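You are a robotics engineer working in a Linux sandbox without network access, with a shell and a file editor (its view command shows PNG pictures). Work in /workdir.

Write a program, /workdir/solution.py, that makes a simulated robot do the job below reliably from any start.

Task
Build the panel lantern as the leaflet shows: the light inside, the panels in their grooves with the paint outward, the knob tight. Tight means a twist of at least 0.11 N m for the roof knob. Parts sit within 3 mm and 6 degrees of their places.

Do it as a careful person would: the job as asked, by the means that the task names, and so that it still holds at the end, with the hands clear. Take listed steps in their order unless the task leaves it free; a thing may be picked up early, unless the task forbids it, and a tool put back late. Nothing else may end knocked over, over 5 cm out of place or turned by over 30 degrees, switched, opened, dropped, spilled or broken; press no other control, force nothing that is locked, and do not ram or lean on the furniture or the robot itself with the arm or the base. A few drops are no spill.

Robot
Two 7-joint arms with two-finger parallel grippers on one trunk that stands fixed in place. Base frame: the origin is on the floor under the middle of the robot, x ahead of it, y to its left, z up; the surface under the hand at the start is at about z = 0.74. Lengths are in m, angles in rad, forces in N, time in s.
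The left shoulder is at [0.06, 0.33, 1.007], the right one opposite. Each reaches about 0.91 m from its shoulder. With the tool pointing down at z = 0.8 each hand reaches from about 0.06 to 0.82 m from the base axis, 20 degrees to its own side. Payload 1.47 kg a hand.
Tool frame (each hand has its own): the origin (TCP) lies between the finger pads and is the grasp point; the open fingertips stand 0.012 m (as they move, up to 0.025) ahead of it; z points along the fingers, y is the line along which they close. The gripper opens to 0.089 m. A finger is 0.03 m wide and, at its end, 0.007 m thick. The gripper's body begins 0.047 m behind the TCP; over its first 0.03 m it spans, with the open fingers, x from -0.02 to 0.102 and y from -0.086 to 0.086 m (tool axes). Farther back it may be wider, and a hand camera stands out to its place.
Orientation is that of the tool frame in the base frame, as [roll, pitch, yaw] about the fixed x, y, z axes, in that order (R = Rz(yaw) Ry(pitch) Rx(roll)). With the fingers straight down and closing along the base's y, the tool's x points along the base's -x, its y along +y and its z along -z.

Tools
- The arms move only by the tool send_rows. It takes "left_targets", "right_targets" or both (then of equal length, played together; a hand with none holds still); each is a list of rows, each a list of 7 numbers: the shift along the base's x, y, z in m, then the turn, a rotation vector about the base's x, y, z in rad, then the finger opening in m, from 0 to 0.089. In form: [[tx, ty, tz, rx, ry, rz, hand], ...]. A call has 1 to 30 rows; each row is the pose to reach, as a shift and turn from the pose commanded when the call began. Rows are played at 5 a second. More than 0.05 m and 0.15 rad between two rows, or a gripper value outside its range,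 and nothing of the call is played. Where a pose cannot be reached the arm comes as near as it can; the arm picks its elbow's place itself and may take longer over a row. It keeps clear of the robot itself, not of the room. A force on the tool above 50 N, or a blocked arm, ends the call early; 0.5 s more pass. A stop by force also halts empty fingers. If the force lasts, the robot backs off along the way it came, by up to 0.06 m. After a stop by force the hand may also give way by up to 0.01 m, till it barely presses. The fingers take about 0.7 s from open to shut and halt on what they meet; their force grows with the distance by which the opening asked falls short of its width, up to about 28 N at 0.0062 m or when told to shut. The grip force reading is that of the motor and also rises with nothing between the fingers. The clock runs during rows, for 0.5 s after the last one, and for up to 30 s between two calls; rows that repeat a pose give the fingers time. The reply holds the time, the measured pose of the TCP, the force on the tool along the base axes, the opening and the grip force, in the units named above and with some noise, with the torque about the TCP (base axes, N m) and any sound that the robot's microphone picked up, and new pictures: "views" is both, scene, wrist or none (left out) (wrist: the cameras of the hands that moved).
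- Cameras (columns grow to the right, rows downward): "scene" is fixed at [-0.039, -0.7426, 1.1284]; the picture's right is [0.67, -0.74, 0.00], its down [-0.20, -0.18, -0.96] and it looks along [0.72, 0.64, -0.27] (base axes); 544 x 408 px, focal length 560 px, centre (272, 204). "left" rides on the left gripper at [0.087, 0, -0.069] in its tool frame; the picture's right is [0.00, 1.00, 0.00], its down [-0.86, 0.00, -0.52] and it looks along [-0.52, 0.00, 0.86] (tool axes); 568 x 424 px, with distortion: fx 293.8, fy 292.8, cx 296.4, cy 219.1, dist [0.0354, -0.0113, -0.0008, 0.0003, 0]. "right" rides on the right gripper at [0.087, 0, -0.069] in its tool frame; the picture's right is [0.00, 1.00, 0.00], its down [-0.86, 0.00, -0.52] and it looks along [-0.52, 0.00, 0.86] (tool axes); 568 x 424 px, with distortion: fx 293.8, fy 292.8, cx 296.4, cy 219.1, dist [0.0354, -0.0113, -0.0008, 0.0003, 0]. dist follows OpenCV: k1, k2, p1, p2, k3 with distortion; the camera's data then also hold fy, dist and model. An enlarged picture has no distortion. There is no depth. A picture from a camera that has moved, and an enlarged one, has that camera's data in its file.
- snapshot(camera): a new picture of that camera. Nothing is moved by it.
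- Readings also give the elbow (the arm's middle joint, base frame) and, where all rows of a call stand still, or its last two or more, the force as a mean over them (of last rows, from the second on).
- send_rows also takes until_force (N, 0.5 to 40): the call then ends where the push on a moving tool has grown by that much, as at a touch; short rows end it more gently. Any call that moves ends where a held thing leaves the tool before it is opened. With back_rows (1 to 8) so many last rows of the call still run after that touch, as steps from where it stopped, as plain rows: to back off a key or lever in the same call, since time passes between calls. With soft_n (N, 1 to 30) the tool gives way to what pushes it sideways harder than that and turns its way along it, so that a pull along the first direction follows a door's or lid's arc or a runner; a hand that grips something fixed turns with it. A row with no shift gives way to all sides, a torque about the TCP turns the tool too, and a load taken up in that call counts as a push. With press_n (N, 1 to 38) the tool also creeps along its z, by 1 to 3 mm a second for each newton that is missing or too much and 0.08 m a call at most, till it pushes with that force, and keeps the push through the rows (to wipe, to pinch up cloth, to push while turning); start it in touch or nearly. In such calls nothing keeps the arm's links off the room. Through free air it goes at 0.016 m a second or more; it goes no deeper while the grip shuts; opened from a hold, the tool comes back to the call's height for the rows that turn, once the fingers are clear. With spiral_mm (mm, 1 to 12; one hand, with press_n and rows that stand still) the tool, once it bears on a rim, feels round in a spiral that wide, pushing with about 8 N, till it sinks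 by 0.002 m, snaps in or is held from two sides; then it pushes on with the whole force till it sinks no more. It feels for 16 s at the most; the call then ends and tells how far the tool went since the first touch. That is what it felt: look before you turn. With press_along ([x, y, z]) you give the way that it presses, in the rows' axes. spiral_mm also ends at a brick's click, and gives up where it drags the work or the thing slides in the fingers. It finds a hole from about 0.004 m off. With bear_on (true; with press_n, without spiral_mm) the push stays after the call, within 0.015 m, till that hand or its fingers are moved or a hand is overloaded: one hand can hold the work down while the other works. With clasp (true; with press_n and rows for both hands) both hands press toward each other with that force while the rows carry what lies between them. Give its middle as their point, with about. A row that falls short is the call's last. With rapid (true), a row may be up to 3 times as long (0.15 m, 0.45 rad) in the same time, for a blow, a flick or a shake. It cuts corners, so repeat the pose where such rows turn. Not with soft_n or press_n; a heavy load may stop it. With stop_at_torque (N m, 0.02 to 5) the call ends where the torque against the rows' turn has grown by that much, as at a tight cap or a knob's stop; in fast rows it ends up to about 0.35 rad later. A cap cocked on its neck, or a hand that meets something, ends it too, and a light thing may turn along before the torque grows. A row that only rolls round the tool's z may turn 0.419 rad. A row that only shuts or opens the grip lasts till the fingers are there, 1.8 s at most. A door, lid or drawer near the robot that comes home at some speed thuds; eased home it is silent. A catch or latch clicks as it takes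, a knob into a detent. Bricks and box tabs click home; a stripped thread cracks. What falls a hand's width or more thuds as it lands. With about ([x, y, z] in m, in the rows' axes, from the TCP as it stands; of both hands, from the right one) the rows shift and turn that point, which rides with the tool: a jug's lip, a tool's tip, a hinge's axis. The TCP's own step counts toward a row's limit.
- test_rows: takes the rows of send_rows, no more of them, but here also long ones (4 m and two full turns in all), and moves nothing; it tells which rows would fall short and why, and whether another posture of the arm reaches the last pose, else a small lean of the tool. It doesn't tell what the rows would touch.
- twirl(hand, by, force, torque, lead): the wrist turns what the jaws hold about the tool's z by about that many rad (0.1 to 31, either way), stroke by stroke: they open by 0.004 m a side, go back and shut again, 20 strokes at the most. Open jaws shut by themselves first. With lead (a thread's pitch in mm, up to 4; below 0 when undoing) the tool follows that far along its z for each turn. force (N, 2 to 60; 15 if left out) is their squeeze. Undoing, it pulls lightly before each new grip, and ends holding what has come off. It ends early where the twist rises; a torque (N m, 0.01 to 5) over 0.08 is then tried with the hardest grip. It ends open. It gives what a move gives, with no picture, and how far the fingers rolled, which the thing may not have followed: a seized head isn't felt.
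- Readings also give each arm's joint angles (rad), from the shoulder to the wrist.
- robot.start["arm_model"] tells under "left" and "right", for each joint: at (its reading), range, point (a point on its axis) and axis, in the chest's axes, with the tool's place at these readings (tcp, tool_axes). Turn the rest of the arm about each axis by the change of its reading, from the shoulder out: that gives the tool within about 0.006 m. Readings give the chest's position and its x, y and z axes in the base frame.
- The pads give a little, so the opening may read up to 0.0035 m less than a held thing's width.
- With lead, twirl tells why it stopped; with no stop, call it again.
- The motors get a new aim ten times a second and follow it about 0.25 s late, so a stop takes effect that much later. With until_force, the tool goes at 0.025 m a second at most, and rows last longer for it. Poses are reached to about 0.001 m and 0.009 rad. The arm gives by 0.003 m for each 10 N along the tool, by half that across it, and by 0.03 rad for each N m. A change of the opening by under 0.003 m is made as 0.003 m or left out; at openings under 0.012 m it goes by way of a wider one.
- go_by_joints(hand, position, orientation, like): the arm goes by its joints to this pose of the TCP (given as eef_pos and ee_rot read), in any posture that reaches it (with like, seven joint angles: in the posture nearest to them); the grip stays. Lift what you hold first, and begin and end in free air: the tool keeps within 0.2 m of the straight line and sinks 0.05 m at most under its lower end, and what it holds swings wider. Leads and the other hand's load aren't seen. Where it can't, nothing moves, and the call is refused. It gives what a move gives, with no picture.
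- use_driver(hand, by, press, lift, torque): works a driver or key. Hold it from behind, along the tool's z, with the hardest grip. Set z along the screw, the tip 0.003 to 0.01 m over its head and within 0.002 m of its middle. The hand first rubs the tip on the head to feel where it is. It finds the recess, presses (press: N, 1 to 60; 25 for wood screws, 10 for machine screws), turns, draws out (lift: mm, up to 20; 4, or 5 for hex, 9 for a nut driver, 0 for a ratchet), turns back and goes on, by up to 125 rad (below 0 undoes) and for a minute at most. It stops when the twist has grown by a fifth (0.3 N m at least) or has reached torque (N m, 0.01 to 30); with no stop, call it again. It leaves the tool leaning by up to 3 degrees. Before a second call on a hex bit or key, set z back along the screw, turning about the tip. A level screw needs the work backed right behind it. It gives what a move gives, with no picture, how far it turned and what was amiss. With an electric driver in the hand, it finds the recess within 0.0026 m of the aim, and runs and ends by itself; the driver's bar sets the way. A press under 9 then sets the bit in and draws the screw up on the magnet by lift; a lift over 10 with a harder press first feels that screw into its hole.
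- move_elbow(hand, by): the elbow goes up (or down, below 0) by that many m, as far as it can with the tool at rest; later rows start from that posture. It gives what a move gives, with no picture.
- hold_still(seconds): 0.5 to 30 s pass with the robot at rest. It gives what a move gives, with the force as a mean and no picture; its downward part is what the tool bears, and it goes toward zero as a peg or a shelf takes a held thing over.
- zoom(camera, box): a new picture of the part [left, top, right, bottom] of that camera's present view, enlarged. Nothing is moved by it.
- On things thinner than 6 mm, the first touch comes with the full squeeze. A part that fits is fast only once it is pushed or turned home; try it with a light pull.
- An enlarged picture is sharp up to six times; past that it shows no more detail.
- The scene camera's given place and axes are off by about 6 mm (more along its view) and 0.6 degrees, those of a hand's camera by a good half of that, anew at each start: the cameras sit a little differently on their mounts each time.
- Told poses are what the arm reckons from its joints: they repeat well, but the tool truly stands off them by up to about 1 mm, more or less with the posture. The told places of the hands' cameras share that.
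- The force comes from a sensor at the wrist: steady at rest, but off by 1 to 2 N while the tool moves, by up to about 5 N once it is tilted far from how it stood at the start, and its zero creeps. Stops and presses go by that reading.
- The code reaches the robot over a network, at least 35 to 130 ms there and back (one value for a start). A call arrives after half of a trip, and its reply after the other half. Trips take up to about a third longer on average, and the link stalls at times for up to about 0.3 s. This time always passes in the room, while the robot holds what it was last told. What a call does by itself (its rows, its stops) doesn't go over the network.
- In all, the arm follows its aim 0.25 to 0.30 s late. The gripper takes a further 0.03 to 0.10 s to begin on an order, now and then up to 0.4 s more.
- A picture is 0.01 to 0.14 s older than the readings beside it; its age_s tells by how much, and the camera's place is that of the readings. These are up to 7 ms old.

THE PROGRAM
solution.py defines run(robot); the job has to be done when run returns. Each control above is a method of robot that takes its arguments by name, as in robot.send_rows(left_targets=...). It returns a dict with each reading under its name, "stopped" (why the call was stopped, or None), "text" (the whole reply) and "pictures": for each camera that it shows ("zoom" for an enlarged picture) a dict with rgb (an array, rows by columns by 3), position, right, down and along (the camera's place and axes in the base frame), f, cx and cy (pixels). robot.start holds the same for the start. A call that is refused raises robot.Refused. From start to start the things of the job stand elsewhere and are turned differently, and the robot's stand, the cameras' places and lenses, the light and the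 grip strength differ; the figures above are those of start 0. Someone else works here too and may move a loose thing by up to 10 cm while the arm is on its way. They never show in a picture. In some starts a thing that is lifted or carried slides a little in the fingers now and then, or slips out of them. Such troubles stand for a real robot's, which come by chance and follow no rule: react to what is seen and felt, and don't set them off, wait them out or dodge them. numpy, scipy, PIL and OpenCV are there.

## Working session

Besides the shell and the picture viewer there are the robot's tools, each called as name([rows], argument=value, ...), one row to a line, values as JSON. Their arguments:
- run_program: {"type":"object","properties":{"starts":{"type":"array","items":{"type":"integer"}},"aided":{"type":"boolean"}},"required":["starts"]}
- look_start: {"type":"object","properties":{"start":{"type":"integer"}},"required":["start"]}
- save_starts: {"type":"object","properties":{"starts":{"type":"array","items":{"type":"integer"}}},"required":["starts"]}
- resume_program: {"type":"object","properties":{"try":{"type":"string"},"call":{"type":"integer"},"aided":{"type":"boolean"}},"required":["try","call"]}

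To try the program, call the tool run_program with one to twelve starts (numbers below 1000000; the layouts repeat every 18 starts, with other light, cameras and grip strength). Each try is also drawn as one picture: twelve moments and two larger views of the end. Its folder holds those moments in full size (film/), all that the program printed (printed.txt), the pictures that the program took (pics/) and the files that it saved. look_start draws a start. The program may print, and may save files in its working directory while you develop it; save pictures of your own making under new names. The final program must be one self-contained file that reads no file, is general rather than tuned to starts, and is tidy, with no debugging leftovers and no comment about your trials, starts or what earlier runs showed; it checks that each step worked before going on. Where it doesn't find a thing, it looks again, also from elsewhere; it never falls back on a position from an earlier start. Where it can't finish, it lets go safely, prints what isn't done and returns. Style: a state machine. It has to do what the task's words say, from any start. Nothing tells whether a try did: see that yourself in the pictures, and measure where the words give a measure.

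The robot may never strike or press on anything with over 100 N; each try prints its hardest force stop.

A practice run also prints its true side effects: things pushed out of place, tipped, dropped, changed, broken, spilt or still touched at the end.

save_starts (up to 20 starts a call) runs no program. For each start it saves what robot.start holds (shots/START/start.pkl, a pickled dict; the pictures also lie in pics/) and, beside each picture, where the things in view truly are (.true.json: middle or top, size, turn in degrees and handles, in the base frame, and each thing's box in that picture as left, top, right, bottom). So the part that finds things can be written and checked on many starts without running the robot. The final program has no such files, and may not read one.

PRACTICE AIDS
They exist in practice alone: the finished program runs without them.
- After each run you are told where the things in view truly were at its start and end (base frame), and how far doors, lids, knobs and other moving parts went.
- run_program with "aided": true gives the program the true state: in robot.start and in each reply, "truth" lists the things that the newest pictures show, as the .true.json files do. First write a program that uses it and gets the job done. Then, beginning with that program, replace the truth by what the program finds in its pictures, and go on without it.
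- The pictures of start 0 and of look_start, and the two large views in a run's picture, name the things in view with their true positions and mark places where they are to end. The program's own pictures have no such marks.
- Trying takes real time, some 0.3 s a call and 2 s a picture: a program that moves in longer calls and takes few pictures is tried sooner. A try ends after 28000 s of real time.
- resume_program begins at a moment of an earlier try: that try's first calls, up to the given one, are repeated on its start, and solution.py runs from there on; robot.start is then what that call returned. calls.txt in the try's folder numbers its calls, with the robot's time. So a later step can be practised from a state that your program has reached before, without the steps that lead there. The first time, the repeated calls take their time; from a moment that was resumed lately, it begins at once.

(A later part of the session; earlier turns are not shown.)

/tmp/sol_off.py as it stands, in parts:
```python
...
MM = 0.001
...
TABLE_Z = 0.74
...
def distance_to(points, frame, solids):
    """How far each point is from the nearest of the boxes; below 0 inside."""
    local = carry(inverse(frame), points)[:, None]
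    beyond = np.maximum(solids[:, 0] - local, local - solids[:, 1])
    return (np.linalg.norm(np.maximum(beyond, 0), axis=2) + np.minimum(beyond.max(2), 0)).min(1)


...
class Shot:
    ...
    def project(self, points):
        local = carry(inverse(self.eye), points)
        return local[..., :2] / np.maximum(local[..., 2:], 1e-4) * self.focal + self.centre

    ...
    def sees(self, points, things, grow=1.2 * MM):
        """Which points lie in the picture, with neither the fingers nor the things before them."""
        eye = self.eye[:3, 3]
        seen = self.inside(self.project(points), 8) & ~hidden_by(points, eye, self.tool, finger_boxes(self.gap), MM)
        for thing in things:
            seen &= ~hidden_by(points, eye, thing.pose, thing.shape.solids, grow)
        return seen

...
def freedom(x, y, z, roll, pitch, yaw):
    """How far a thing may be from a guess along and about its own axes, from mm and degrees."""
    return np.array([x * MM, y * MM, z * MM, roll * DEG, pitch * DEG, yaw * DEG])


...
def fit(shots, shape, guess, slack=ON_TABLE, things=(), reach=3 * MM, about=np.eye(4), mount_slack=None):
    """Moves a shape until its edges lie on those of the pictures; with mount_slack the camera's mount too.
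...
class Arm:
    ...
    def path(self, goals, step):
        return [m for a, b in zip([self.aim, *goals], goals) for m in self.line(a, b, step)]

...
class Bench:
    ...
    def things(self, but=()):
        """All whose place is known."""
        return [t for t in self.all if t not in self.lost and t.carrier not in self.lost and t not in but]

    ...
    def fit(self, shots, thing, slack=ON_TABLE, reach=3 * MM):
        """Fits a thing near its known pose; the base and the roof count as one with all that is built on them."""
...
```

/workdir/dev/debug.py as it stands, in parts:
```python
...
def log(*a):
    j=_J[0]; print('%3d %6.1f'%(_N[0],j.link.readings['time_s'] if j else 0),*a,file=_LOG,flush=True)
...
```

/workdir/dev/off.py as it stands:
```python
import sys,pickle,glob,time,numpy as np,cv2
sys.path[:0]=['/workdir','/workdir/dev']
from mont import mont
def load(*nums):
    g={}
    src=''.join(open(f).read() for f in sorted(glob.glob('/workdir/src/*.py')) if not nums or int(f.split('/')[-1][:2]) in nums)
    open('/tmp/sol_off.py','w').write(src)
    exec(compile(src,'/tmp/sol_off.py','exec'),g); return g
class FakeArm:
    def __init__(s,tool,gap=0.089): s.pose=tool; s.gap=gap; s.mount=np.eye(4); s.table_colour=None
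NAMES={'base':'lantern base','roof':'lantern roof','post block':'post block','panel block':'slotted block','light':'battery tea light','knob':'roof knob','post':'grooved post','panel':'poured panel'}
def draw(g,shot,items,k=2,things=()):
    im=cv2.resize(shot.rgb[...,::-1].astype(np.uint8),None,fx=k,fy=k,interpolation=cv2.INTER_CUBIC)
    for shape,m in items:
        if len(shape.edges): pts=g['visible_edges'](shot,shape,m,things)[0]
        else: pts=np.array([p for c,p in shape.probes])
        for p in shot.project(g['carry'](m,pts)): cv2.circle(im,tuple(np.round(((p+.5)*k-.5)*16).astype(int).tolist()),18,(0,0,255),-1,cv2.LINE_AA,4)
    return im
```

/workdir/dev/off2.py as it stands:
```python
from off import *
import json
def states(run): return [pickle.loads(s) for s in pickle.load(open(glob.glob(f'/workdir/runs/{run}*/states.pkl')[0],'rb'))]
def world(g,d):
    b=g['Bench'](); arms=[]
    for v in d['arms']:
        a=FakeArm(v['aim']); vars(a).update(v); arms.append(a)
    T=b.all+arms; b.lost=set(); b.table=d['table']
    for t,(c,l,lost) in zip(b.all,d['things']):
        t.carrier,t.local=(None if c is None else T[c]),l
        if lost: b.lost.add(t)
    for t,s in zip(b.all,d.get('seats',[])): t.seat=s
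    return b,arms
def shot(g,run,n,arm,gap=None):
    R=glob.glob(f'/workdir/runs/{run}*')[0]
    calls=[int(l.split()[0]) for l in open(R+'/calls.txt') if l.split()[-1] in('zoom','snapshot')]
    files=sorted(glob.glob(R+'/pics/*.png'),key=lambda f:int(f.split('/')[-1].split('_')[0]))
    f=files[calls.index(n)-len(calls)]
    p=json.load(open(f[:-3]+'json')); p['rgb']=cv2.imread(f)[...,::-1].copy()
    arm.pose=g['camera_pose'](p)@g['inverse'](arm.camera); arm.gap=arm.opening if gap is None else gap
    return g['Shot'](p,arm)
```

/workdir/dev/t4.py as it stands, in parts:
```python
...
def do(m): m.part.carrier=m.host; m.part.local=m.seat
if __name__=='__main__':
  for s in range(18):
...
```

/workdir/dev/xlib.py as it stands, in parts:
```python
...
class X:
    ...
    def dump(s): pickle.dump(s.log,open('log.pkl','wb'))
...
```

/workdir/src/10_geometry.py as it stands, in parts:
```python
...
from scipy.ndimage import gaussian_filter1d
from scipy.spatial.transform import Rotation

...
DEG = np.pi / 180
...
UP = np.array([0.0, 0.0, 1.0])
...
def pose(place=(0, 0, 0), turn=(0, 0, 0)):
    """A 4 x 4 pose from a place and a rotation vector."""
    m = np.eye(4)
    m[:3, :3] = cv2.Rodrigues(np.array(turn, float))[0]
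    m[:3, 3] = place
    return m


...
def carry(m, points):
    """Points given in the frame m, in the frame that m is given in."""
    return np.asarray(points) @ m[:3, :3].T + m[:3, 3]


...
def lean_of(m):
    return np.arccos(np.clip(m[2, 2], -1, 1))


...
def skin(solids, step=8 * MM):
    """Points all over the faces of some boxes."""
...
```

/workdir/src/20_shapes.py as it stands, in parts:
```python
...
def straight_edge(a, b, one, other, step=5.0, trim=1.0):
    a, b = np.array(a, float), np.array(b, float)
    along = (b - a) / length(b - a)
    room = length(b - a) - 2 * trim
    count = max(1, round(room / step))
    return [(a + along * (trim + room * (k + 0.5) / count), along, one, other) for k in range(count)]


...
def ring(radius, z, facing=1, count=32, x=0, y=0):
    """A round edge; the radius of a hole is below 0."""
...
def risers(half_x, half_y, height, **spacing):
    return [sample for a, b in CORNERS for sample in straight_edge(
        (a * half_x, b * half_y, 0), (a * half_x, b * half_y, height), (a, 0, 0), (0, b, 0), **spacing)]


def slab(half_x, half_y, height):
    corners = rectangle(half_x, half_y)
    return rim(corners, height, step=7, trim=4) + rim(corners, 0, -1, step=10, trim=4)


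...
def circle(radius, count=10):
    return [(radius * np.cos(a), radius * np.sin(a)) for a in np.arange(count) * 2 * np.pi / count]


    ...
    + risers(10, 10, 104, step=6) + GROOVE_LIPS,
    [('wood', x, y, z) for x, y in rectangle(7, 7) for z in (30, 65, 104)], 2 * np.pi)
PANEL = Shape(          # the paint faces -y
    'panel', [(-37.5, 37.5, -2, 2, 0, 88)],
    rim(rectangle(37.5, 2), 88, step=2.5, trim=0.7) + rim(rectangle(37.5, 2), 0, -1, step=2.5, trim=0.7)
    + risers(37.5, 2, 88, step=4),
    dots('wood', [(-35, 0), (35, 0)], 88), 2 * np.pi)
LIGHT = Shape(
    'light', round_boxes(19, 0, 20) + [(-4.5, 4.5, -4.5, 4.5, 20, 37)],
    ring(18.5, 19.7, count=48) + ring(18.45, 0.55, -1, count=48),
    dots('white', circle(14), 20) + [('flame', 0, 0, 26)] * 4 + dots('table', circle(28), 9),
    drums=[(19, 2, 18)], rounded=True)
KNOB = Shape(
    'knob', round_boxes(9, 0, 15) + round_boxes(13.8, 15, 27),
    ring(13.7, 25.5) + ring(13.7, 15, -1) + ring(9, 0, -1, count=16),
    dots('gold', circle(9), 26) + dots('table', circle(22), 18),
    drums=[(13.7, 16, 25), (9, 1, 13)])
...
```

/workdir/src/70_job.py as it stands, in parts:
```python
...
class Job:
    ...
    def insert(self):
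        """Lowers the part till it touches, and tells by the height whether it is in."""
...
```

run_program(starts=[1,2,3,6,8,9], aided=true)

```text
start 1: the program ran to its end; ended at 495 s after 346 calls; force stops 0; side effects: none; picture: runs/022_start1/film.png
truly, at the start (base frame, m): lantern base middle [0.645, -0.109, 0.751], turned 6.0 degrees; battery tea light middle [0.755, 0.22, 0.758], turned 136.0 degrees; grooved post middle [0.673, -0.253, 0.806], turned -84.0 degrees; grooved post middle [0.679, -0.313, 0.806], turned 96.0 degrees; grooved post middle [0.733, -0.247, 0.806], turned 6.0 degrees; grooved post middle [0.739, -0.307, 0.806], turned -174.0 degrees; poured panel middle [0.541, 0.066, 0.792], turned -83.0 degrees; poured panel middle [0.588, 0.072, 0.792], turned -83.0 degrees; poured panel middle [0.63, 0.077, 0.792], turned -83.0 degrees; poured panel middle [0.677, 0.083, 0.792], turned -83.0 degrees; lantern roof middle [0.556, -0.303, 0.76], turned -7.0 degrees; roof knob middle [0.699, -0.471, 0.754], turned -43.0 degrees; slotted block middle [0.609, 0.075, 0.751], turned -83.0 degrees; drying rack middle [-0.01, -0.748, 0.879], turned 180.0 degrees
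truly, at the end (base frame, m): lantern base middle [0.567, -0.071, 0.751], turned 21.0 degrees; battery tea light middle [0.567, -0.07, 0.774], turned 98.0 degrees; grooved post middle [0.673, -0.253, 0.806], turned -83.0 degrees; grooved post middle [0.512, -0.047, 0.806], turned -69.0 degrees; grooved post middle [0.666, -0.222, 0.798], turned 3.0 degrees; grooved post middle [0.623, -0.096, 0.806], turned 111.0 degrees; poured panel middle [0.536, 0.064, 0.792], turned -83.0 degrees; poured panel middle [0.55, 0.014, 0.804], turned -84.0 degrees; poured panel middle [0.608, 0.037, 0.764], turned -83.0 degrees; poured panel middle [0.697, -0.01, 0.756], turned 104.0 degrees; lantern roof middle [0.556, -0.173, 0.776], turned 20.0 degrees; roof knob middle [0.633, -0.302, 0.754], turned -134.0 degrees
ALIGN: forced drop
ALIGN: forced drop
ALIGN: forced drop
ALIGN: forced drop
ALIGN: forced drop
CHOOSE: the panel block is not where it was
ALIGN: forced drop
ALIGN: forced drop
ALIGN: forced drop
The lantern is built.

start 2: the program ran to its end; ended at 466 s after 317 calls; force stops 0; side effects: none; picture: runs/022_start2/film.png
truly, at the start (base frame, m): lantern base middle [0.643, -0.03, 0.751], turned -66.0 degrees; battery tea light middle [0.625, 0.255, 0.758], turned 122.0 degrees; grooved post middle [0.663, -0.207, 0.806], turned -91.0 degrees; grooved post middle [0.662, -0.267, 0.806], turned 89.0 degrees; grooved post middle [0.723, -0.208, 0.806], turned -1.0 degrees; grooved post middle [0.722, -0.268, 0.806], turned 179.0 degrees; poured panel middle [0.564, 0.13, 0.792], turned -94.0 degrees; poured panel middle [0.611, 0.127, 0.792], turned -94.0 degrees; poured panel middle [0.654, 0.124, 0.792], turned -94.0 degrees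; poured panel middle [0.701, 0.121, 0.792], turned -94.0 degrees; lantern roof middle [0.552, -0.272, 0.76], turned 88.0 degrees; roof knob middle [0.632, -0.414, 0.754], turned 172.0 degrees; slotted block middle [0.632, 0.125, 0.751], turned -94.0 degrees; drying rack middle [-0.06, -0.698, 0.879], turned 180.0 degrees
truly, at the end (base frame, m): lantern base middle [0.59, -0.035, 0.751], turned -63.0 degrees; battery tea light middle [0.601, 0.224, 0.758], turned 43.0 degrees; grooved post middle [0.532, -0.016, 0.806], turned -63.0 degrees; grooved post middle [0.678, -0.291, 0.806], turned 95.0 degrees; grooved post middle [0.648, -0.053, 0.806], turned 117.0 degrees; grooved post middle [0.572, -0.092, 0.806], turned 27.0 degrees; poured panel middle [0.587, 0.02, 0.764], turned -175.0 degrees; poured panel middle [0.578, 0.023, 0.768], turned -40.0 degrees; poured panel middle [0.61, 0.126, 0.764], turned -94.0 degrees; poured panel middle [0.666, 0.192, 0.758], turned 171.0 degrees; lantern roof middle [0.648, -0.139, 0.772], turned 117.0 degrees; roof knob middle [0.502, -0.113, 0.753], turned -121.0 degrees
ALIGN: forced drop
ALIGN: forced drop
ALIGN: forced drop
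ALIGN: forced drop
ALIGN: forced drop
ALIGN: forced drop
ALIGN: forced drop
ALIGN: forced drop
The lantern is built.

start 3: the program ran to its end; ended at 575 s after 387 calls; force stops 0; side effects: none; picture: runs/022_start3/film.png
truly, at the start (base frame, m): lantern base middle [0.574, -0.025, 0.751], turned 171.0 degrees; battery tea light middle [0.723, 0.277, 0.758], turned 86.0 degrees; grooved post middle [0.633, -0.183, 0.806], turned -90.0 degrees; grooved post middle [0.633, -0.243, 0.806], turned 90.0 degrees; grooved post middle [0.693, -0.183, 0.806], turned 0.0 degrees; grooved post middle [0.693, -0.243, 0.806], turned -180.0 degrees; poured panel middle [0.499, 0.188, 0.792], turned -102.0 degrees; poured panel middle [0.545, 0.178, 0.792], turned -102.0 degrees; poured panel middle [0.587, 0.169, 0.792], turned -102.0 degrees; poured panel middle [0.633, 0.16, 0.792], turned -102.0 degrees; lantern roof middle [0.565, -0.362, 0.76], turned -14.0 degrees; roof knob middle [0.729, -0.324, 0.754], turned 134.0 degrees; slotted block middle [0.566, 0.174, 0.751], turned -102.0 degrees; post block middle [0.663, -0.213, 0.752], turned -90.0 degrees
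truly, at the end (base frame, m): lantern base middle [0.574, -0.028, 0.751], turned 169.0 degrees; battery tea light middle [0.574, -0.027, 0.774], turned 45.0 degrees; grooved post middle [0.54, 0.023, 0.806], turned -102.0 degrees; grooved post middle [0.624, 0.007, 0.806], turned 169.0 degrees; grooved post middle [0.609, -0.078, 0.806], turned 80.0 degrees; grooved post middle [0.524, -0.062, 0.806], turned -11.0 degrees; poured panel middle [0.486, 0.063, 0.742], turned 167.0 degrees; poured panel middle [0.538, 0.18, 0.792], turned -102.0 degrees; poured panel middle [0.567, -0.07, 0.806], turned -11.0 degrees; poured panel middle [0.616, -0.036, 0.806], turned 80.0 degrees; lantern roof middle [0.564, -0.362, 0.76], turned -14.0 degrees; roof knob middle [0.694, -0.407, 0.754], turned -113.0 degrees
ALIGN: forced drop
ALIGN: forced drop
ALIGN: the left hand did not arrive: out of reach
ALIGN: forced drop
ALIGN: forced drop
The lantern is built.

start 6: the program ran to its end; ended at 107 s after 55 calls; force stops 0; side effects: none; picture: runs/022_start6/film.png
truly, at the start (base frame, m): lantern base middle [0.605, -0.035, 0.751], turned -99.0 degrees; battery tea light middle [0.466, 0.024, 0.758], turned -72.0 degrees; grooved post middle [0.699, -0.201, 0.806], turned -109.0 degrees; grooved post middle [0.679, -0.258, 0.806], turned 71.0 degrees; grooved post middle [0.755, -0.22, 0.806], turned -19.0 degrees; grooved post middle [0.736, -0.277, 0.806], turned 161.0 degrees; poured panel middle [0.527, 0.148, 0.792], turned -72.0 degrees; poured panel middle [0.572, 0.163, 0.792], turned -72.0 degrees; poured panel middle [0.613, 0.176, 0.792], turned -72.0 degrees; poured panel middle [0.657, 0.191, 0.792], turned -72.0 degrees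; lantern roof middle [0.546, -0.288, 0.76], turned 62.0 degrees; roof knob middle [0.721, -0.083, 0.754], turned -58.0 degrees; slotted block middle [0.592, 0.169, 0.751], turned -72.0 degrees
truly, at the end (base frame, m): lantern base middle [0.587, -0.02, 0.751], turned -99.0 degrees; battery tea light middle [0.466, 0.024, 0.758], turned -72.0 degrees; grooved post middle [0.699, -0.201, 0.806], turned -109.0 degrees; grooved post middle [0.679, -0.258, 0.806], turned 71.0 degrees; grooved post middle [0.755, -0.22, 0.806], turned -19.0 degrees; grooved post middle [0.736, -0.277, 0.806], turned 161.0 degrees; poured panel middle [0.527, 0.148, 0.792], turned -72.0 degrees; poured panel middle [0.572, 0.163, 0.792], turned -72.0 degrees; poured panel middle [0.613, 0.176, 0.792], turned -72.0 degrees; poured panel middle [0.657, 0.191, 0.792], turned -72.0 degrees; lantern roof middle [0.546, -0.288, 0.76], turned 62.0 degrees; roof knob middle [0.721, -0.083, 0.754], turned -58.0 degrees
HUNT: not found
CHOOSE: the light is not where it was
HUNT: not found
CHOOSE: the light is not where it was
Not done: the light, post 1, post 2, post 3, post 4, panel 1, panel 2, panel 3, panel 4, the roof, the knob.

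start 8: the program ran to its end; ended at 608 s after 375 calls; force stops 0; side effects: none; picture: runs/022_start8/film.png
truly, at the start (base frame, m): lantern base middle [0.664, -0.064, 0.751], turned 115.0 degrees; battery tea light middle [0.5, -0.096, 0.758], turned -17.0 degrees; grooved post middle [0.675, -0.222, 0.806], turned -86.0 degrees; grooved post middle [0.679, -0.282, 0.806], turned 94.0 degrees; grooved post middle [0.735, -0.218, 0.806], turned 4.0 degrees; grooved post middle [0.739, -0.278, 0.806], turned -176.0 degrees; poured panel middle [0.572, 0.19, 0.792], turned -120.0 degrees; poured panel middle [0.613, 0.167, 0.792], turned -120.0 degrees; poured panel middle [0.65, 0.145, 0.792], turned -120.0 degrees; poured panel middle [0.691, 0.122, 0.792], turned -120.0 degrees; lantern roof middle [0.548, -0.361, 0.76], turned -119.0 degrees; roof knob middle [0.816, -0.411, 0.754], turned 58.0 degrees; post block middle [0.707, -0.25, 0.752], turned -86.0 degrees; slotted block middle [0.632, 0.156, 0.751], turned -120.0 degrees
truly, at the end (base frame, m): lantern base middle [0.603, -0.016, 0.751], turned 115.0 degrees; battery tea light middle [0.603, -0.017, 0.774], turned -22.0 degrees; grooved post middle [0.546, 0.005, 0.806], turned -64.0 degrees; grooved post middle [0.625, 0.041, 0.806], turned -155.0 degrees; grooved post middle [0.661, -0.038, 0.806], turned 115.0 degrees; grooved post middle [0.582, -0.074, 0.806], turned 25.0 degrees; poured panel middle [0.586, 0.023, 0.806], turned -156.0 degrees; poured panel middle [0.565, -0.035, 0.806], turned -65.0 degrees; poured panel middle [0.651, 0.143, 0.792], turned -120.0 degrees; poured panel middle [0.643, 0.001, 0.806], turned 115.0 degrees; lantern roof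 middle [0.548, -0.361, 0.76], turned -119.0 degrees; roof knob middle [0.632, -0.379, 0.754], turned -8.0 degrees
HUNT: not found
HUNT: not found
DRAG: the fingers did not find the recess
ALIGN: forced drop
ALIGN: forced drop
ALIGN: forced drop
The lantern is built.

start 9: the program ran to its end; ended at 469 s after 329 calls; force stops 0; side effects: lantern post is still touched; picture: runs/022_start9/film.png
truly, at the start (base frame, m): lantern base middle [0.629, -0.02, 0.751], turned -168.0 degrees; battery tea light middle [0.479, 0.265, 0.758], turned -89.0 degrees; grooved post middle [0.608, -0.225, 0.806], turned -79.0 degrees; grooved post middle [0.619, -0.284, 0.806], turned 101.0 degrees; grooved post middle [0.667, -0.214, 0.806], turned 11.0 degrees; grooved post middle [0.678, -0.273, 0.806], turned -169.0 degrees; poured panel middle [0.576, 0.14, 0.792], turned -67.0 degrees; poured panel middle [0.62, 0.158, 0.792], turned -67.0 degrees; poured panel middle [0.659, 0.175, 0.792], turned -67.0 degrees; poured panel middle [0.703, 0.193, 0.792], turned -67.0 degrees; lantern roof middle [0.489, -0.316, 0.76], turned 93.0 degrees; roof knob middle [0.663, -0.399, 0.754], turned -88.0 degrees; peg board middle [0.618, 0.715, 0.753], turned -90.0 degrees
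truly, at the end (base frame, m): lantern base middle [0.61, -0.01, 0.751], turned -164.0 degrees; battery tea light middle [0.475, 0.215, 0.754], turned 88.0 degrees; grooved post middle [0.639, 0.043, 0.806], turned -164.0 degrees; grooved post middle [0.556, 0.019, 0.806], turned -74.0 degrees; grooved post middle [0.592, -0.037, 0.772], turned 11.0 degrees; grooved post middle [0.388, -0.419, 1.039], turned 90.0 degrees; poured panel middle [0.576, 0.14, 0.792], turned -67.0 degrees; poured panel middle [0.62, 0.158, 0.792], turned -67.0 degrees; poured panel middle [0.659, 0.175, 0.792], turned -67.0 degrees; poured panel middle [0.703, 0.193, 0.792], turned -67.0 degrees; lantern roof middle [0.489, -0.316, 0.76], turned 93.0 degrees; roof knob middle [0.663, -0.399, 0.754], turned -88.0 degrees
ALIGN: forced drop
INSERT: the post does not go in
ALIGN: forced drop
ALIGN: the base is not where it was
ALIGN: the base is not where it was
ALIGN: the base is not where it was
ALIGN: the base is not where it was
Not done: post 4, panel 1, panel 2, panel 3, panel 4, the roof, the knob.
```

```bash
cd /workdir; cat > dev/h0.py <<'EOF'
from off2 import *
def cases(g,pat='022*'):
    for f in sorted(glob.glob(f'/workdir/runs/{pat}/hunt*.pkl'),key=lambda f:(f.split('/')[-2],int(f.split('hunt')[1][:-4]))):
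        H=pickle.load(open(f,'rb')); b,arms=world(g,H['state']); shots=[]
        for p in H['near']:
            s=g['Shot'].__new__(g['Shot']); vars(s).update(p); s.arm=arms[p['side']=='right']; s.rgb=cv2.imdecode(p['rgb'],1).astype(np.float32); s.size=np.array(s.rgb.shape[1::-1]); shots.append(s)
        part=b.all[H['part']]; known=[g['carry'](t.pose,(0,0,t.shape.height/2)) for t in b.things() if t.shape is part.shape]
        T=[t for t in H['truth'] if t['name']==NAMES[part.shape.name] and all(np.linalg.norm(t['centre']-k)>0.004 for k in known)]
        yield f.split('/')[-2][4:].replace('start','')+'/'+f.split('hunt')[1][:-4],H,b,arms,part,shots,T
if __name__=='__main__':
    g=load(); ims=[]
    for name,H,b,arms,part,shots,T in cases(g,sys.argv[1]):
        print(name,part.shape.name,np.round(H['spot'],3)[:2],[(t['centre'],t['tilt']) for t in T],round(shots[0].focal))
        im=cv2.resize(shots[0].rgb[...,::-1].astype(np.uint8),(340,254),interpolation=cv2.INTER_AREA); cv2.putText(im,name+' '+part.shape.name,(3,15),0,.5,(255,255,255),2); ims.append(im)
    while len(ims)%5: ims.append(ims[0]*0)
    cv2.imwrite('/tmp/a.png',np.vstack([np.hstack(ims[i:i+5]) for i in range(0,len(ims),5)]))
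EOF
python3 dev/h0.py '022*'
```

```text
1/82 post [ 0.672 -0.254] [([0.673, -0.253, 0.806], 0)] 470
1/149 post [ 0.623 -0.179] [([0.673, -0.255, 0.806], 2), ([0.666, -0.223, 0.798], 16)] 427
1/226 panel [0.542 0.066] [([0.539, 0.065, 0.792], 4)] 373
1/251 panel [ 0.551 -0.022] [([0.536, 0.064, 0.792], 9), ([0.55, 0.014, 0.804], 19)] 370
1/273 panel [0.618 0.024] [([0.536, 0.064, 0.792], 9), ([0.55, 0.014, 0.804], 19), ([0.608, 0.038, 0.764], 90)] 380
1/302 panel [ 0.616 -0.038] [([0.536, 0.064, 0.792], 9), ([0.55, 0.014, 0.804], 19), ([0.608, 0.037, 0.764], 90), ([0.697, -0.01, 0.756], 106)] 372
1/324 roof [ 0.567 -0.072] [([0.556, -0.173, 0.776], 15)] 388
1/345 knob [ 0.627 -0.257] [([0.633, -0.302, 0.754], 180)] 465
2/58 light [0.625 0.256] [([0.601, 0.224, 0.758], 0)] 460
2/81 post [ 0.661 -0.267] [([0.661, -0.268, 0.806], 0)] 470
2/204 panel [0.569 0.019] [([0.586, 0.02, 0.764], 90)] 373
2/227 panel [ 0.561 -0.024] [([0.586, 0.02, 0.764], 90), ([0.577, 0.021, 0.768], 90)] 372
2/249 panel [0.654 0.123] [([0.586, 0.02, 0.764], 90), ([0.577, 0.021, 0.768], 90), ([0.61, 0.127, 0.764], 90)] 408
2/271 panel [0.696 0.115] [([0.586, 0.02, 0.764], 90), ([0.577, 0.021, 0.768], 90), ([0.61, 0.126, 0.764], 90), ([0.666, 0.192, 0.758], 109)] 408
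2/293 roof [ 0.585 -0.069] [([0.638, -0.114, 0.806], 64)] 386
2/316 knob [ 0.585 -0.069] [([0.502, -0.113, 0.753], 73)] 386
3/231 panel [0.565 0.046] [([0.487, 0.063, 0.753], 90)] 376
3/256 panel [0.543 0.179] [([0.487, 0.063, 0.753], 90), ([0.538, 0.18, 0.792], 9)] 419
3/365 roof [ 0.564 -0.362] [([0.564, -0.362, 0.76], 0)] 490
3/386 knob [ 0.63  -0.346] [([0.694, -0.407, 0.754], 180)] 506
8/287 panel [0.651 0.144] [([0.652, 0.142, 0.792], 2)] 426
8/335 roof [ 0.547 -0.361] [([0.548, -0.361, 0.76], 0)] 488
8/374 knob [ 0.547 -0.361] [([0.632, -0.379, 0.754], 180)] 488
9/58 light [0.493 0.233] [([0.475, 0.215, 0.754], 135)] 439
9/283 post [ 0.579 -0.063] [([0.592, -0.037, 0.772], 90)] 382
```

View /tmp/a.png

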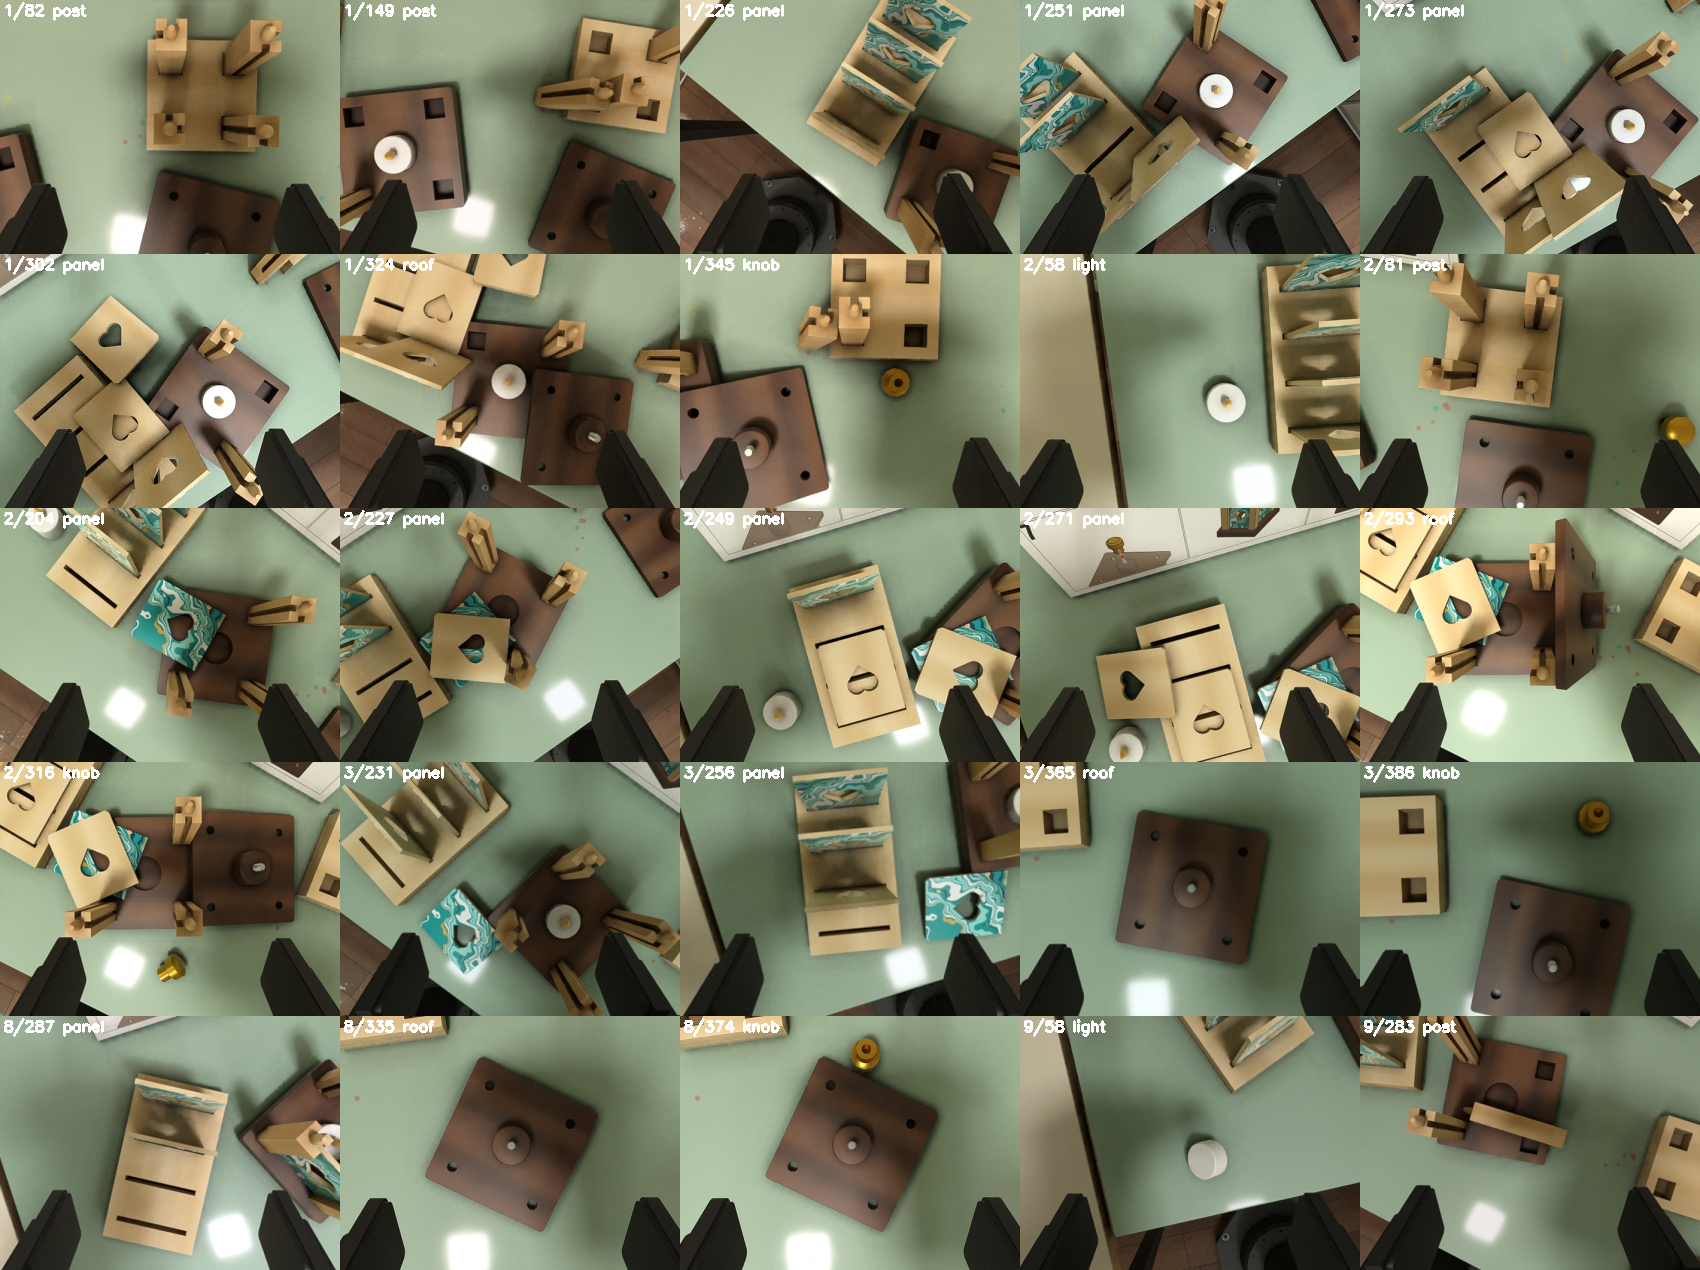

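```bash
cd /workdir; cat > src/35_stereo.py <<'EOF'


def point_cloud(shots):
    """Points on the edges and textures above the table, from a middle picture and two opposite pairs round it."""
    logs = [np.log(shot.rgb + 12) for shot in shots]
    detail = [cv2.GaussianBlur(image, (0, 0), 0.8) - cv2.GaussianBlur(image, (0, 0), 2.5) for image in logs]
    middle, size = shots[0], tuple(shots[0].size)
    steep = np.linalg.norm([cv2.Sobel(cv2.GaussianBlur(logs[0], (0, 0), 1), -1, *d) for d in ((1, 0), (0, 1))], axis=(0, 3))
    rows, columns = np.nonzero((steep > 0.3) & (steep > 1.15 * cv2.blur(steep, (7, 7))))
    eye = middle.eye

    def on_level(pixels, z):
        rays = np.column_stack([(pixels - middle.centre) / middle.focal, np.ones(len(pixels))]) @ eye[:3, :3].T
        return eye[:3, 3] + rays * ((z - eye[2, 3]) / rays[:, 2])[:, None]

    corners = np.float32([(0, 0), (size[0], 0), size, (0, size[1])])
    depths = 1 / np.linspace(1 / (eye[2, 3] - TABLE_Z + 0.006), 1 / max(eye[2, 3] - TABLE_Z - 0.15, 0.12), 200)
    costs = []
    for depth in depths:
        misses = []
        for shot, image in zip(shots[1:], detail[1:]):
            warp = cv2.getPerspectiveTransform(np.float32(shot.project(on_level(corners, eye[2, 3] - depth))), corners)
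            miss = cv2.absdiff(cv2.warpPerspective(image, warp, size), detail[0])
            misses.append(cv2.blur(miss, (7, 7))[rows, columns].sum(1))
        costs.append(np.minimum(*misses[:2]) + np.minimum(*misses[2:]))
    costs = gaussian_filter1d(np.array(costs), 0.8, axis=0)
    best = costs.argmin(0)
    rival = np.where(np.abs(np.arange(len(depths))[:, None] - best) > 10, costs, np.inf).min(0)
    points = on_level(np.column_stack([columns, rows]), eye[2, 3] - depths[best])
    clear = (costs.min(0) < 0.7 * rival) & (best < len(depths) - 1) & (points[:, 2] > TABLE_Z + 2.2 * MM)
    return points[clear & middle.sees(points, ())]
EOF
cat > dev/h1.py <<'EOF'
from h0 import *
g=load(); globals().update({k:v for k,v in g.items() if k[0]!='_'}); ims=[]; out={}
for i,(name,H,b,arms,part,shots,T) in enumerate(cases(g,sys.argv[1])):
    t0=time.time(); P=point_cloud(shots); out[name]=P
    d=np.min([distance_to(P,t.pose,t.shape.solids) for t in b.things()],0)
    im=(shots[0].rgb[...,::-1]*0.5).astype(np.uint8); px=np.round(shots[0].project(P)).astype(int)
    col=cv2.applyColorMap(np.clip(np.sqrt((P[:,2]-.74)/.13)*255,0,255).astype(np.uint8)[None],cv2.COLORMAP_JET)[0]
    col[d<0.003]=200; im[px[:,1],px[:,0]]=col
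    cv2.putText(im,name,(3,15),0,.5,(255,255,255),2); ims.append(im)
print(time.time()-t0); pickle.dump(out,open('/tmp/clouds.pkl','wb'))
sel=[ims[int(k)] for k in sys.argv[2:]]
cv2.imwrite('/tmp/a.png',np.vstack([np.hstack(sel[i:i+3]) for i in range(0,len(sel),3)]))
EOF
python3 dev/h1.py '022*' 1 3 7 10 12 15 16 23 24
```

```text
5.765995740890503
```

View /tmp/a.png

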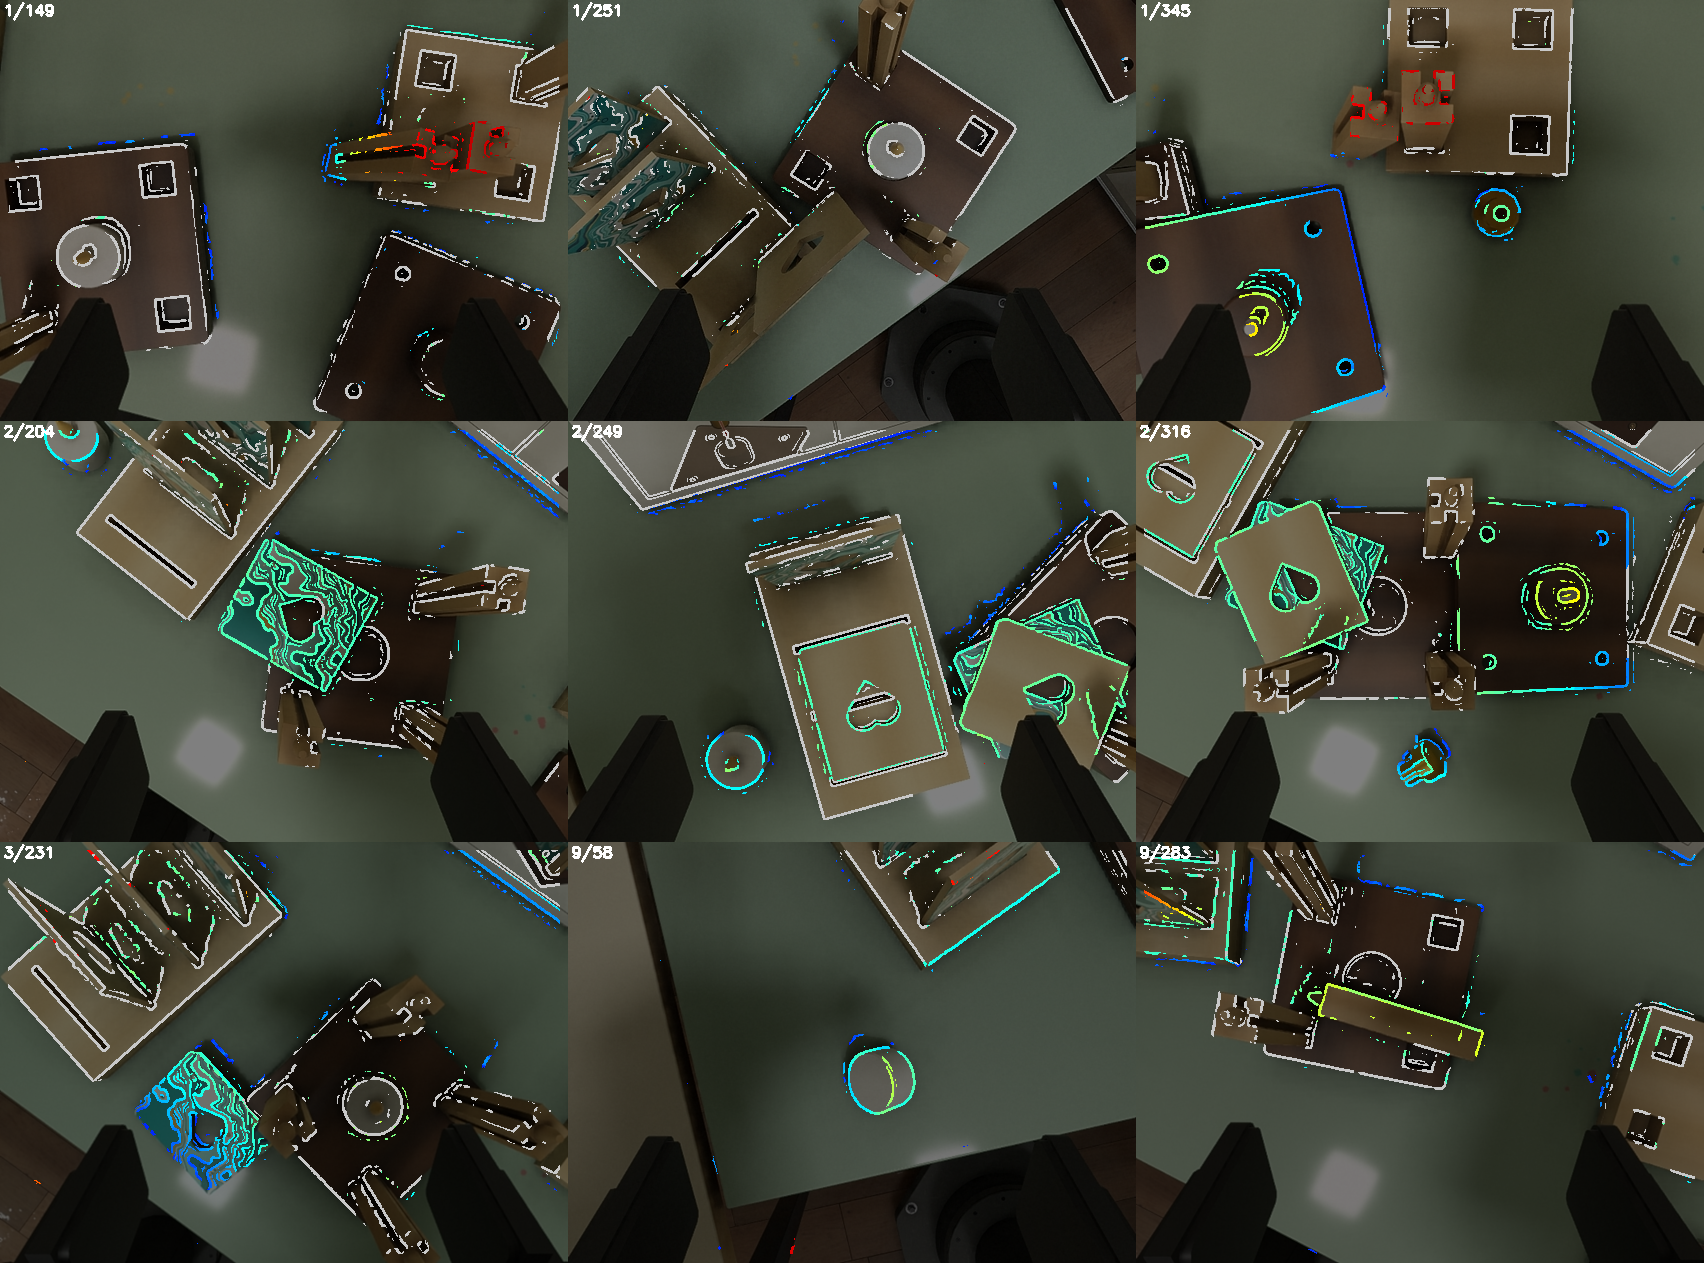

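```bash
cd /workdir; python3 - <<'EOF'
import sys; sys.path.insert(0,'dev'); from ed import *
sub(G,"from scipy.spatial.transform","from scipy.spatial import KDTree\nfrom scipy.spatial.transform")
sub(S,"def slab(",'''def heart(y):
    """The edges of a panel's cut-out on the face at y."""
    half = [(0, 30.5), (14, 43.5)] + [(7 + 10 * np.cos(a), 50.5 + 10 * np.sin(a)) for a in np.arange(-25, 136, 20) * DEG]
    return [sample for s in (1, -1) for (ax, az), (bx, bz) in zip(half, half[1:]) for sample in straight_edge(
        (s * ax, y, az), (s * bx, y, bz), (0, np.sign(y), 0), np.array([s * (az - bz), 0, bx - ax]) / np.hypot(bx - ax, bz - az))]


def slab(''')
sub(S,"    + risers(37.5, 2, 88, step=4),","    + risers(37.5, 2, 88, step=4) + heart(2) + heart(-2),")
sub(S,"for z in (30, 65, 104)], 2 * np.pi)","for z in (30, 65, 104)], 2 * np.pi, [(4, 106, 112)])")
sub(S,"ring(9, 0, -1, count=16),","ring(9, 0, -1, count=16) + ring(-4.3, 0, -1, count=12),")
EOF
cat >> src/35_stereo.py <<'EOF'


def thinned(points, step=2.5 * MM):
    return points[np.unique(np.floor(points / step), axis=0, return_index=True)[1]]


def clumps(points, link=7 * MM):
    """Groups of points that hang together, the largest first."""
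    if len(points) < 2:
        return []
    tree = KDTree(points)
    count, labels = connected_components(tree.sparse_distance_matrix(tree, link))
    return sorted((points[labels == k] for k in range(count)), key=len, reverse=True)


@functools.cache
def marks(shape):
    """Where a shape shows in a point cloud, each place with the normals of the two faces at it."""
    out = [(point + along * k * MM, one, other) for point, along, one, other in shape.edges for k in (-2, 0, 2)]
    flame = [(4 * MM, 22 * MM, 34 * MM)] * (shape is LIGHT)
    for radius, low, high in [*shape.drums, *flame]:
        out += [(radius * np.array([x, y, 0]) + z * UP, (x, y, 0.3), (x, y, -0.3))
                for x, y in circle(1, int(radius / 0.4 / MM)) for z in np.arange(low, high + MM, 2.5 * MM)]
    if shape is PANEL:
        out += [(np.array([x, -2, z]) * MM, (0, -1, 0), (0, -1, 0)) for x in range(-33, 34, 3) for z in range(4, 85, 3)
                if np.hypot(x, z - 48) > 14]
    return np.array(out, float)


def poses_in(points, shape, eye, most=5):
    """Poses that lay the shape's marks on a clump of points, the best first."""
    dice, model, count = np.random.default_rng(0), marks(shape), 400
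    points, tree = dice.permutation(points)[:120], KDTree(model[:, 0])
    turns = Rotation.random(count, random_state=0).as_matrix()
    places = points.mean(0) - turns @ model[:, 0].mean(0) + dice.normal(size=(count, 3)) * 0.3 * shape.radius
    for blur in np.geomspace(12, 1.5, 40) * MM:
        misses, nearest = tree.query((points - places[:, None]) @ turns)
        sight = (eye - places)[:, None] @ turns
        facing = (model[nearest, 1:] * sight[:, None]).sum(3).max(2) > 0
        weights = (0.02 + facing) / (1 + (misses / blur) ** 2) ** 2
        share = weights[..., None] / weights.sum(1)[:, None, None]
        here, there = (share * points).sum(1), (share * model[nearest, 0]).sum(1)
        u, _, v = np.linalg.svd((share * (points - here[:, None])).transpose(0, 2, 1) @ (model[nearest, 0] - there[:, None]))
        u[..., 2] *= np.linalg.det(u @ v)[:, None]
        turns = u @ v
        places = here - (turns @ there[..., None])[..., 0]
        sunk = TABLE_Z - places[:, 2] - (turns[:, 2] @ model[::7, 0].T).min(1)
        places[:, 2] += np.maximum(sunk - MM, 0)
        keep = np.argsort(-weights.sum(1))[:max(80, int(0.94 * len(turns)))]
        turns, places = turns[keep], places[keep]
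    out = []
    for turn, place in zip(turns, places):
        m = pose(place, Rotation.from_matrix(turn).as_rotvec())
        if len(out) < most and not any(alike(shape, m, other, 4 * MM) for other in out):
            out.append(m)
    return out


def alike(shape, a, b, within):
    """Whether a shape fills the same room at both poses."""
    axis = [(0, 0, 0), (0, 0, shape.height)]
    return (np.abs(carry(a, axis) - carry(b, axis)).max() < within
            and (not shape.period or distance_to(carry(a, shape.skin[::5]), b, shape.solids).max() < within))
EOF
sed -i 's/^from scipy.spatial import KDTree/from scipy.sparse.csgraph import connected_components\nfrom scipy.spatial import KDTree/' src/10_geometry.py
cat > dev/h2.py <<'EOF'
from h0 import *
g=load(); globals().update({k:v for k,v in g.items() if k[0]!='_'}); ims=[]; C=pickle.load(open('/tmp/clouds.pkl','rb'))
for i,(name,H,b,arms,part,shots,T) in enumerate(cases(g,sys.argv[1])):
    if len(sys.argv)>2 and str(i) not in sys.argv[2:]: continue
    t0=time.time(); P=thinned(C[name]); shape=part.shape; hc=0.0145 if shape is KNOB else shape.height/2
    P=P[np.min([distance_to(P,t.pose,t.shape.solids) for t in b.things()],0)>0.003]
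    opts=[]
    for cl in [c for c in clumps(P) if len(c)>=10][:4]:
        for m in poses_in(cl,shape,shots[0].eye[:3,3]):
            r=fit(shots,shape,m,freedom(3,3,3,4,4,4),b.things(),3*MM,pose((0,0,hc)))
            cover=(np.abs(distance_to(P,r.pose,shape.solids))<2*MM).sum()
            e=min((np.linalg.norm(carry(r.pose,(0,0,hc))-t['centre'])*1000,np.degrees(lean_of(r.pose))-t['tilt']) for t in T)
            opts.append((r.share,r.count,cover,len(cl),e,r.pose))
    opts.sort(key=lambda o:-o[0]); print(i,name,shape.name,'%.0fs'%(time.time()-t0),' | '.join('%.2f n%d c%d/%d e %.0f %.0f'%(*o[:4],*o[4]) for o in opts[:4]))
    im=draw(g,shots[0],[(shape,o[5]) for o in opts[:1]],1,b.things()); cv2.putText(im,name,(3,15),0,.5,(255,255,255),2); ims.append(im)
pickle.dump(ims,open('/tmp/ims.pkl','wb'))
EOF
python3 dev/h2.py '022*'
```

```text
0 1/82 post 2s 0.39 n238 c11/10 e 54 76 | 0.39 n221 c14/10 e 51 108 | 0.32 n421 c6/10 e 57 107 | 0.31 n517 c21/11 e 93 90
1 1/149 post 5s 0.51 n665 c118/79 e 3 5 | 0.49 n245 c37/25 e 134 72 | 0.48 n326 c43/25 e 131 72 | 0.48 n642 c120/177 e 32 2
2 1/226 panel 4s 0.32 n476 c56/30 e 111 106 | 0.30 n542 c75/85 e 121 101 | 0.28 n649 c81/85 e 127 83 | 0.28 n493 c35/30 e 100 125
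3 1/251 panel 3s 0.43 n322 c18/14 e 102 73 | 0.40 n106 c0/14 e 100 78 | 0.36 n545 c17/14 e 85 100 | 0.30 n541 c57/48 e 95 52
4 1/273 panel 5s 0.58 n314 c57/58 e 11 -6 | 0.44 n157 c44/56 e 252 2 | 0.43 n155 c28/56 e 254 -1 | 0.40 n159 c29/56 e 257 0
5 1/302 panel 6s 0.84 n780 c309/406 e 3 -0 | 0.84 n780 c312/113 e 3 -0 | 0.83 n780 c312/406 e 3 -0 | 0.83 n757 c309/113 e 3 -0
6 1/324 roof 6s 0.39 n164 c73/140 e 205 164 | 0.39 n191 c108/189 e 159 56 | 0.38 n110 c190/424 e 200 147 | 0.33 n682 c148/116 e 9 6
7 1/345 knob 5s 0.50 n422 c56/107 e 120 -34 | 0.49 n432 c37/107 e 112 -62 | 0.48 n423 c61/107 e 121 -25 | 0.48 n383 c47/107 e 119 -4
8 2/58 light 3s 0.94 n244 c125/72 e 2 3 | 0.78 n251 c111/72 e 3 11 | 0.69 n250 c69/72 e 5 155 | 0.69 n274 c80/72 e 12 27
9 2/81 post 3s 0.60 n85 c28/97 e 199 91 | 0.54 n126 c48/97 e 211 96 | 0.52 n186 c44/97 e 167 90 | 0.43 n112 c26/97 e 176 95
10 2/204 panel 4s 0.94 n557 c941/975 e 1 0 | 0.94 n557 c941/975 e 1 0 | 0.85 n552 c941/975 e 1 0 | 0.85 n552 c941/975 e 1 0
11 2/227 panel 6s 0.61 n94 c114/151 e 218 38 | 0.54 n67 c120/151 e 214 -1 | 0.53 n536 c267/562 e 1 -0 | 0.52 n535 c277/562 e 1 -0
12 2/249 panel 7s 0.95 n495 c250/163 e 1 -1 | 0.81 n493 c247/163 e 1 1 | 0.58 n512 c163/163 e 12 -1 | 0.55 n479 c134/163 e 12 1
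13 2/271 panel 6s 0.91 n132 c67/331 e 214 0 | 0.90 n127 c59/331 e 213 -19 | 0.90 n134 c58/331 e 215 0 | 0.74 n797 c361/541 e 1 -38
14 2/293 roof 6s 1.00 n65 c110/231 e 157 -11 | 0.88 n82 c34/231 e 180 -31 | 0.50 n171 c106/82 e 268 -61 | 0.47 n205 c57/82 e 269 -61
15 2/316 knob 7s 0.91 n358 c154/215 e 1 -0 | 0.66 n129 c84/658 e 158 23 | 0.52 n130 c84/658 e 157 31 | 0.44 n426 c126/215 e 8 69
16 3/231 panel 5s 0.86 n606 c883/923 e 1 1 | 0.86 n607 c883/923 e 1 1 | 0.75 n611 c885/923 e 1 -1 | 0.75 n611 c885/923 e 1 -1
17 3/256 panel 5s 0.85 n525 c40/21 e 1 -0 | 0.84 n486 c40/21 e 1 0 | 0.84 n486 c40/21 e 1 0 | 0.71 n772 c964/1076 e 1 -0
18 3/365 roof 5s 0.89 n738 c446/334 e 0 0 | 0.89 n737 c446/334 e 0 0 | 0.89 n737 c445/334 e 0 0 | 0.28 n710 c254/334 e 17 1
19 3/386 knob 5s 0.85 n432 c98/110 e 1 -0 | 0.57 n354 c102/110 e 2 -16 | 0.55 n357 c105/110 e 3 -17 | 0.35 n430 c54/69 e 128 -11
20 8/287 panel 4s 0.39 n170 c2/26 e 123 22 | 0.31 n587 c12/11 e 21 94 | 0.30 n83 c11/12 e 206 101 | 0.30 n140 c2/26 e 124 22
21 8/335 roof 5s 0.86 n743 c469/328 e 1 1 | 0.86 n745 c467/328 e 1 1 | 0.86 n744 c467/328 e 1 1 | 0.85 n743 c467/328 e 1 1
22 8/374 knob 5s 0.87 n428 c102/54 e 2 -0 | 0.49 n430 c97/54 e 5 -28 | 0.49 n428 c93/54 e 1 -26 | 0.48 n435 c78/54 e 5 -37
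23 9/58 light 3s 0.95 n266 c117/146 e 17 -90 | 0.94 n281 c122/146 e 1 0 | 0.65 n263 c97/146 e 15 -120 | 0.62 n13 c17/17 e 133 -51
24 9/283 post 6s 0.81 n377 c153/141 e 2 -0 | 0.44 n587 c99/141 e 14 -0 | 0.44 n643 c105/141 e 2 -0 | 0.39 n355 c89/258 e 146 4
```

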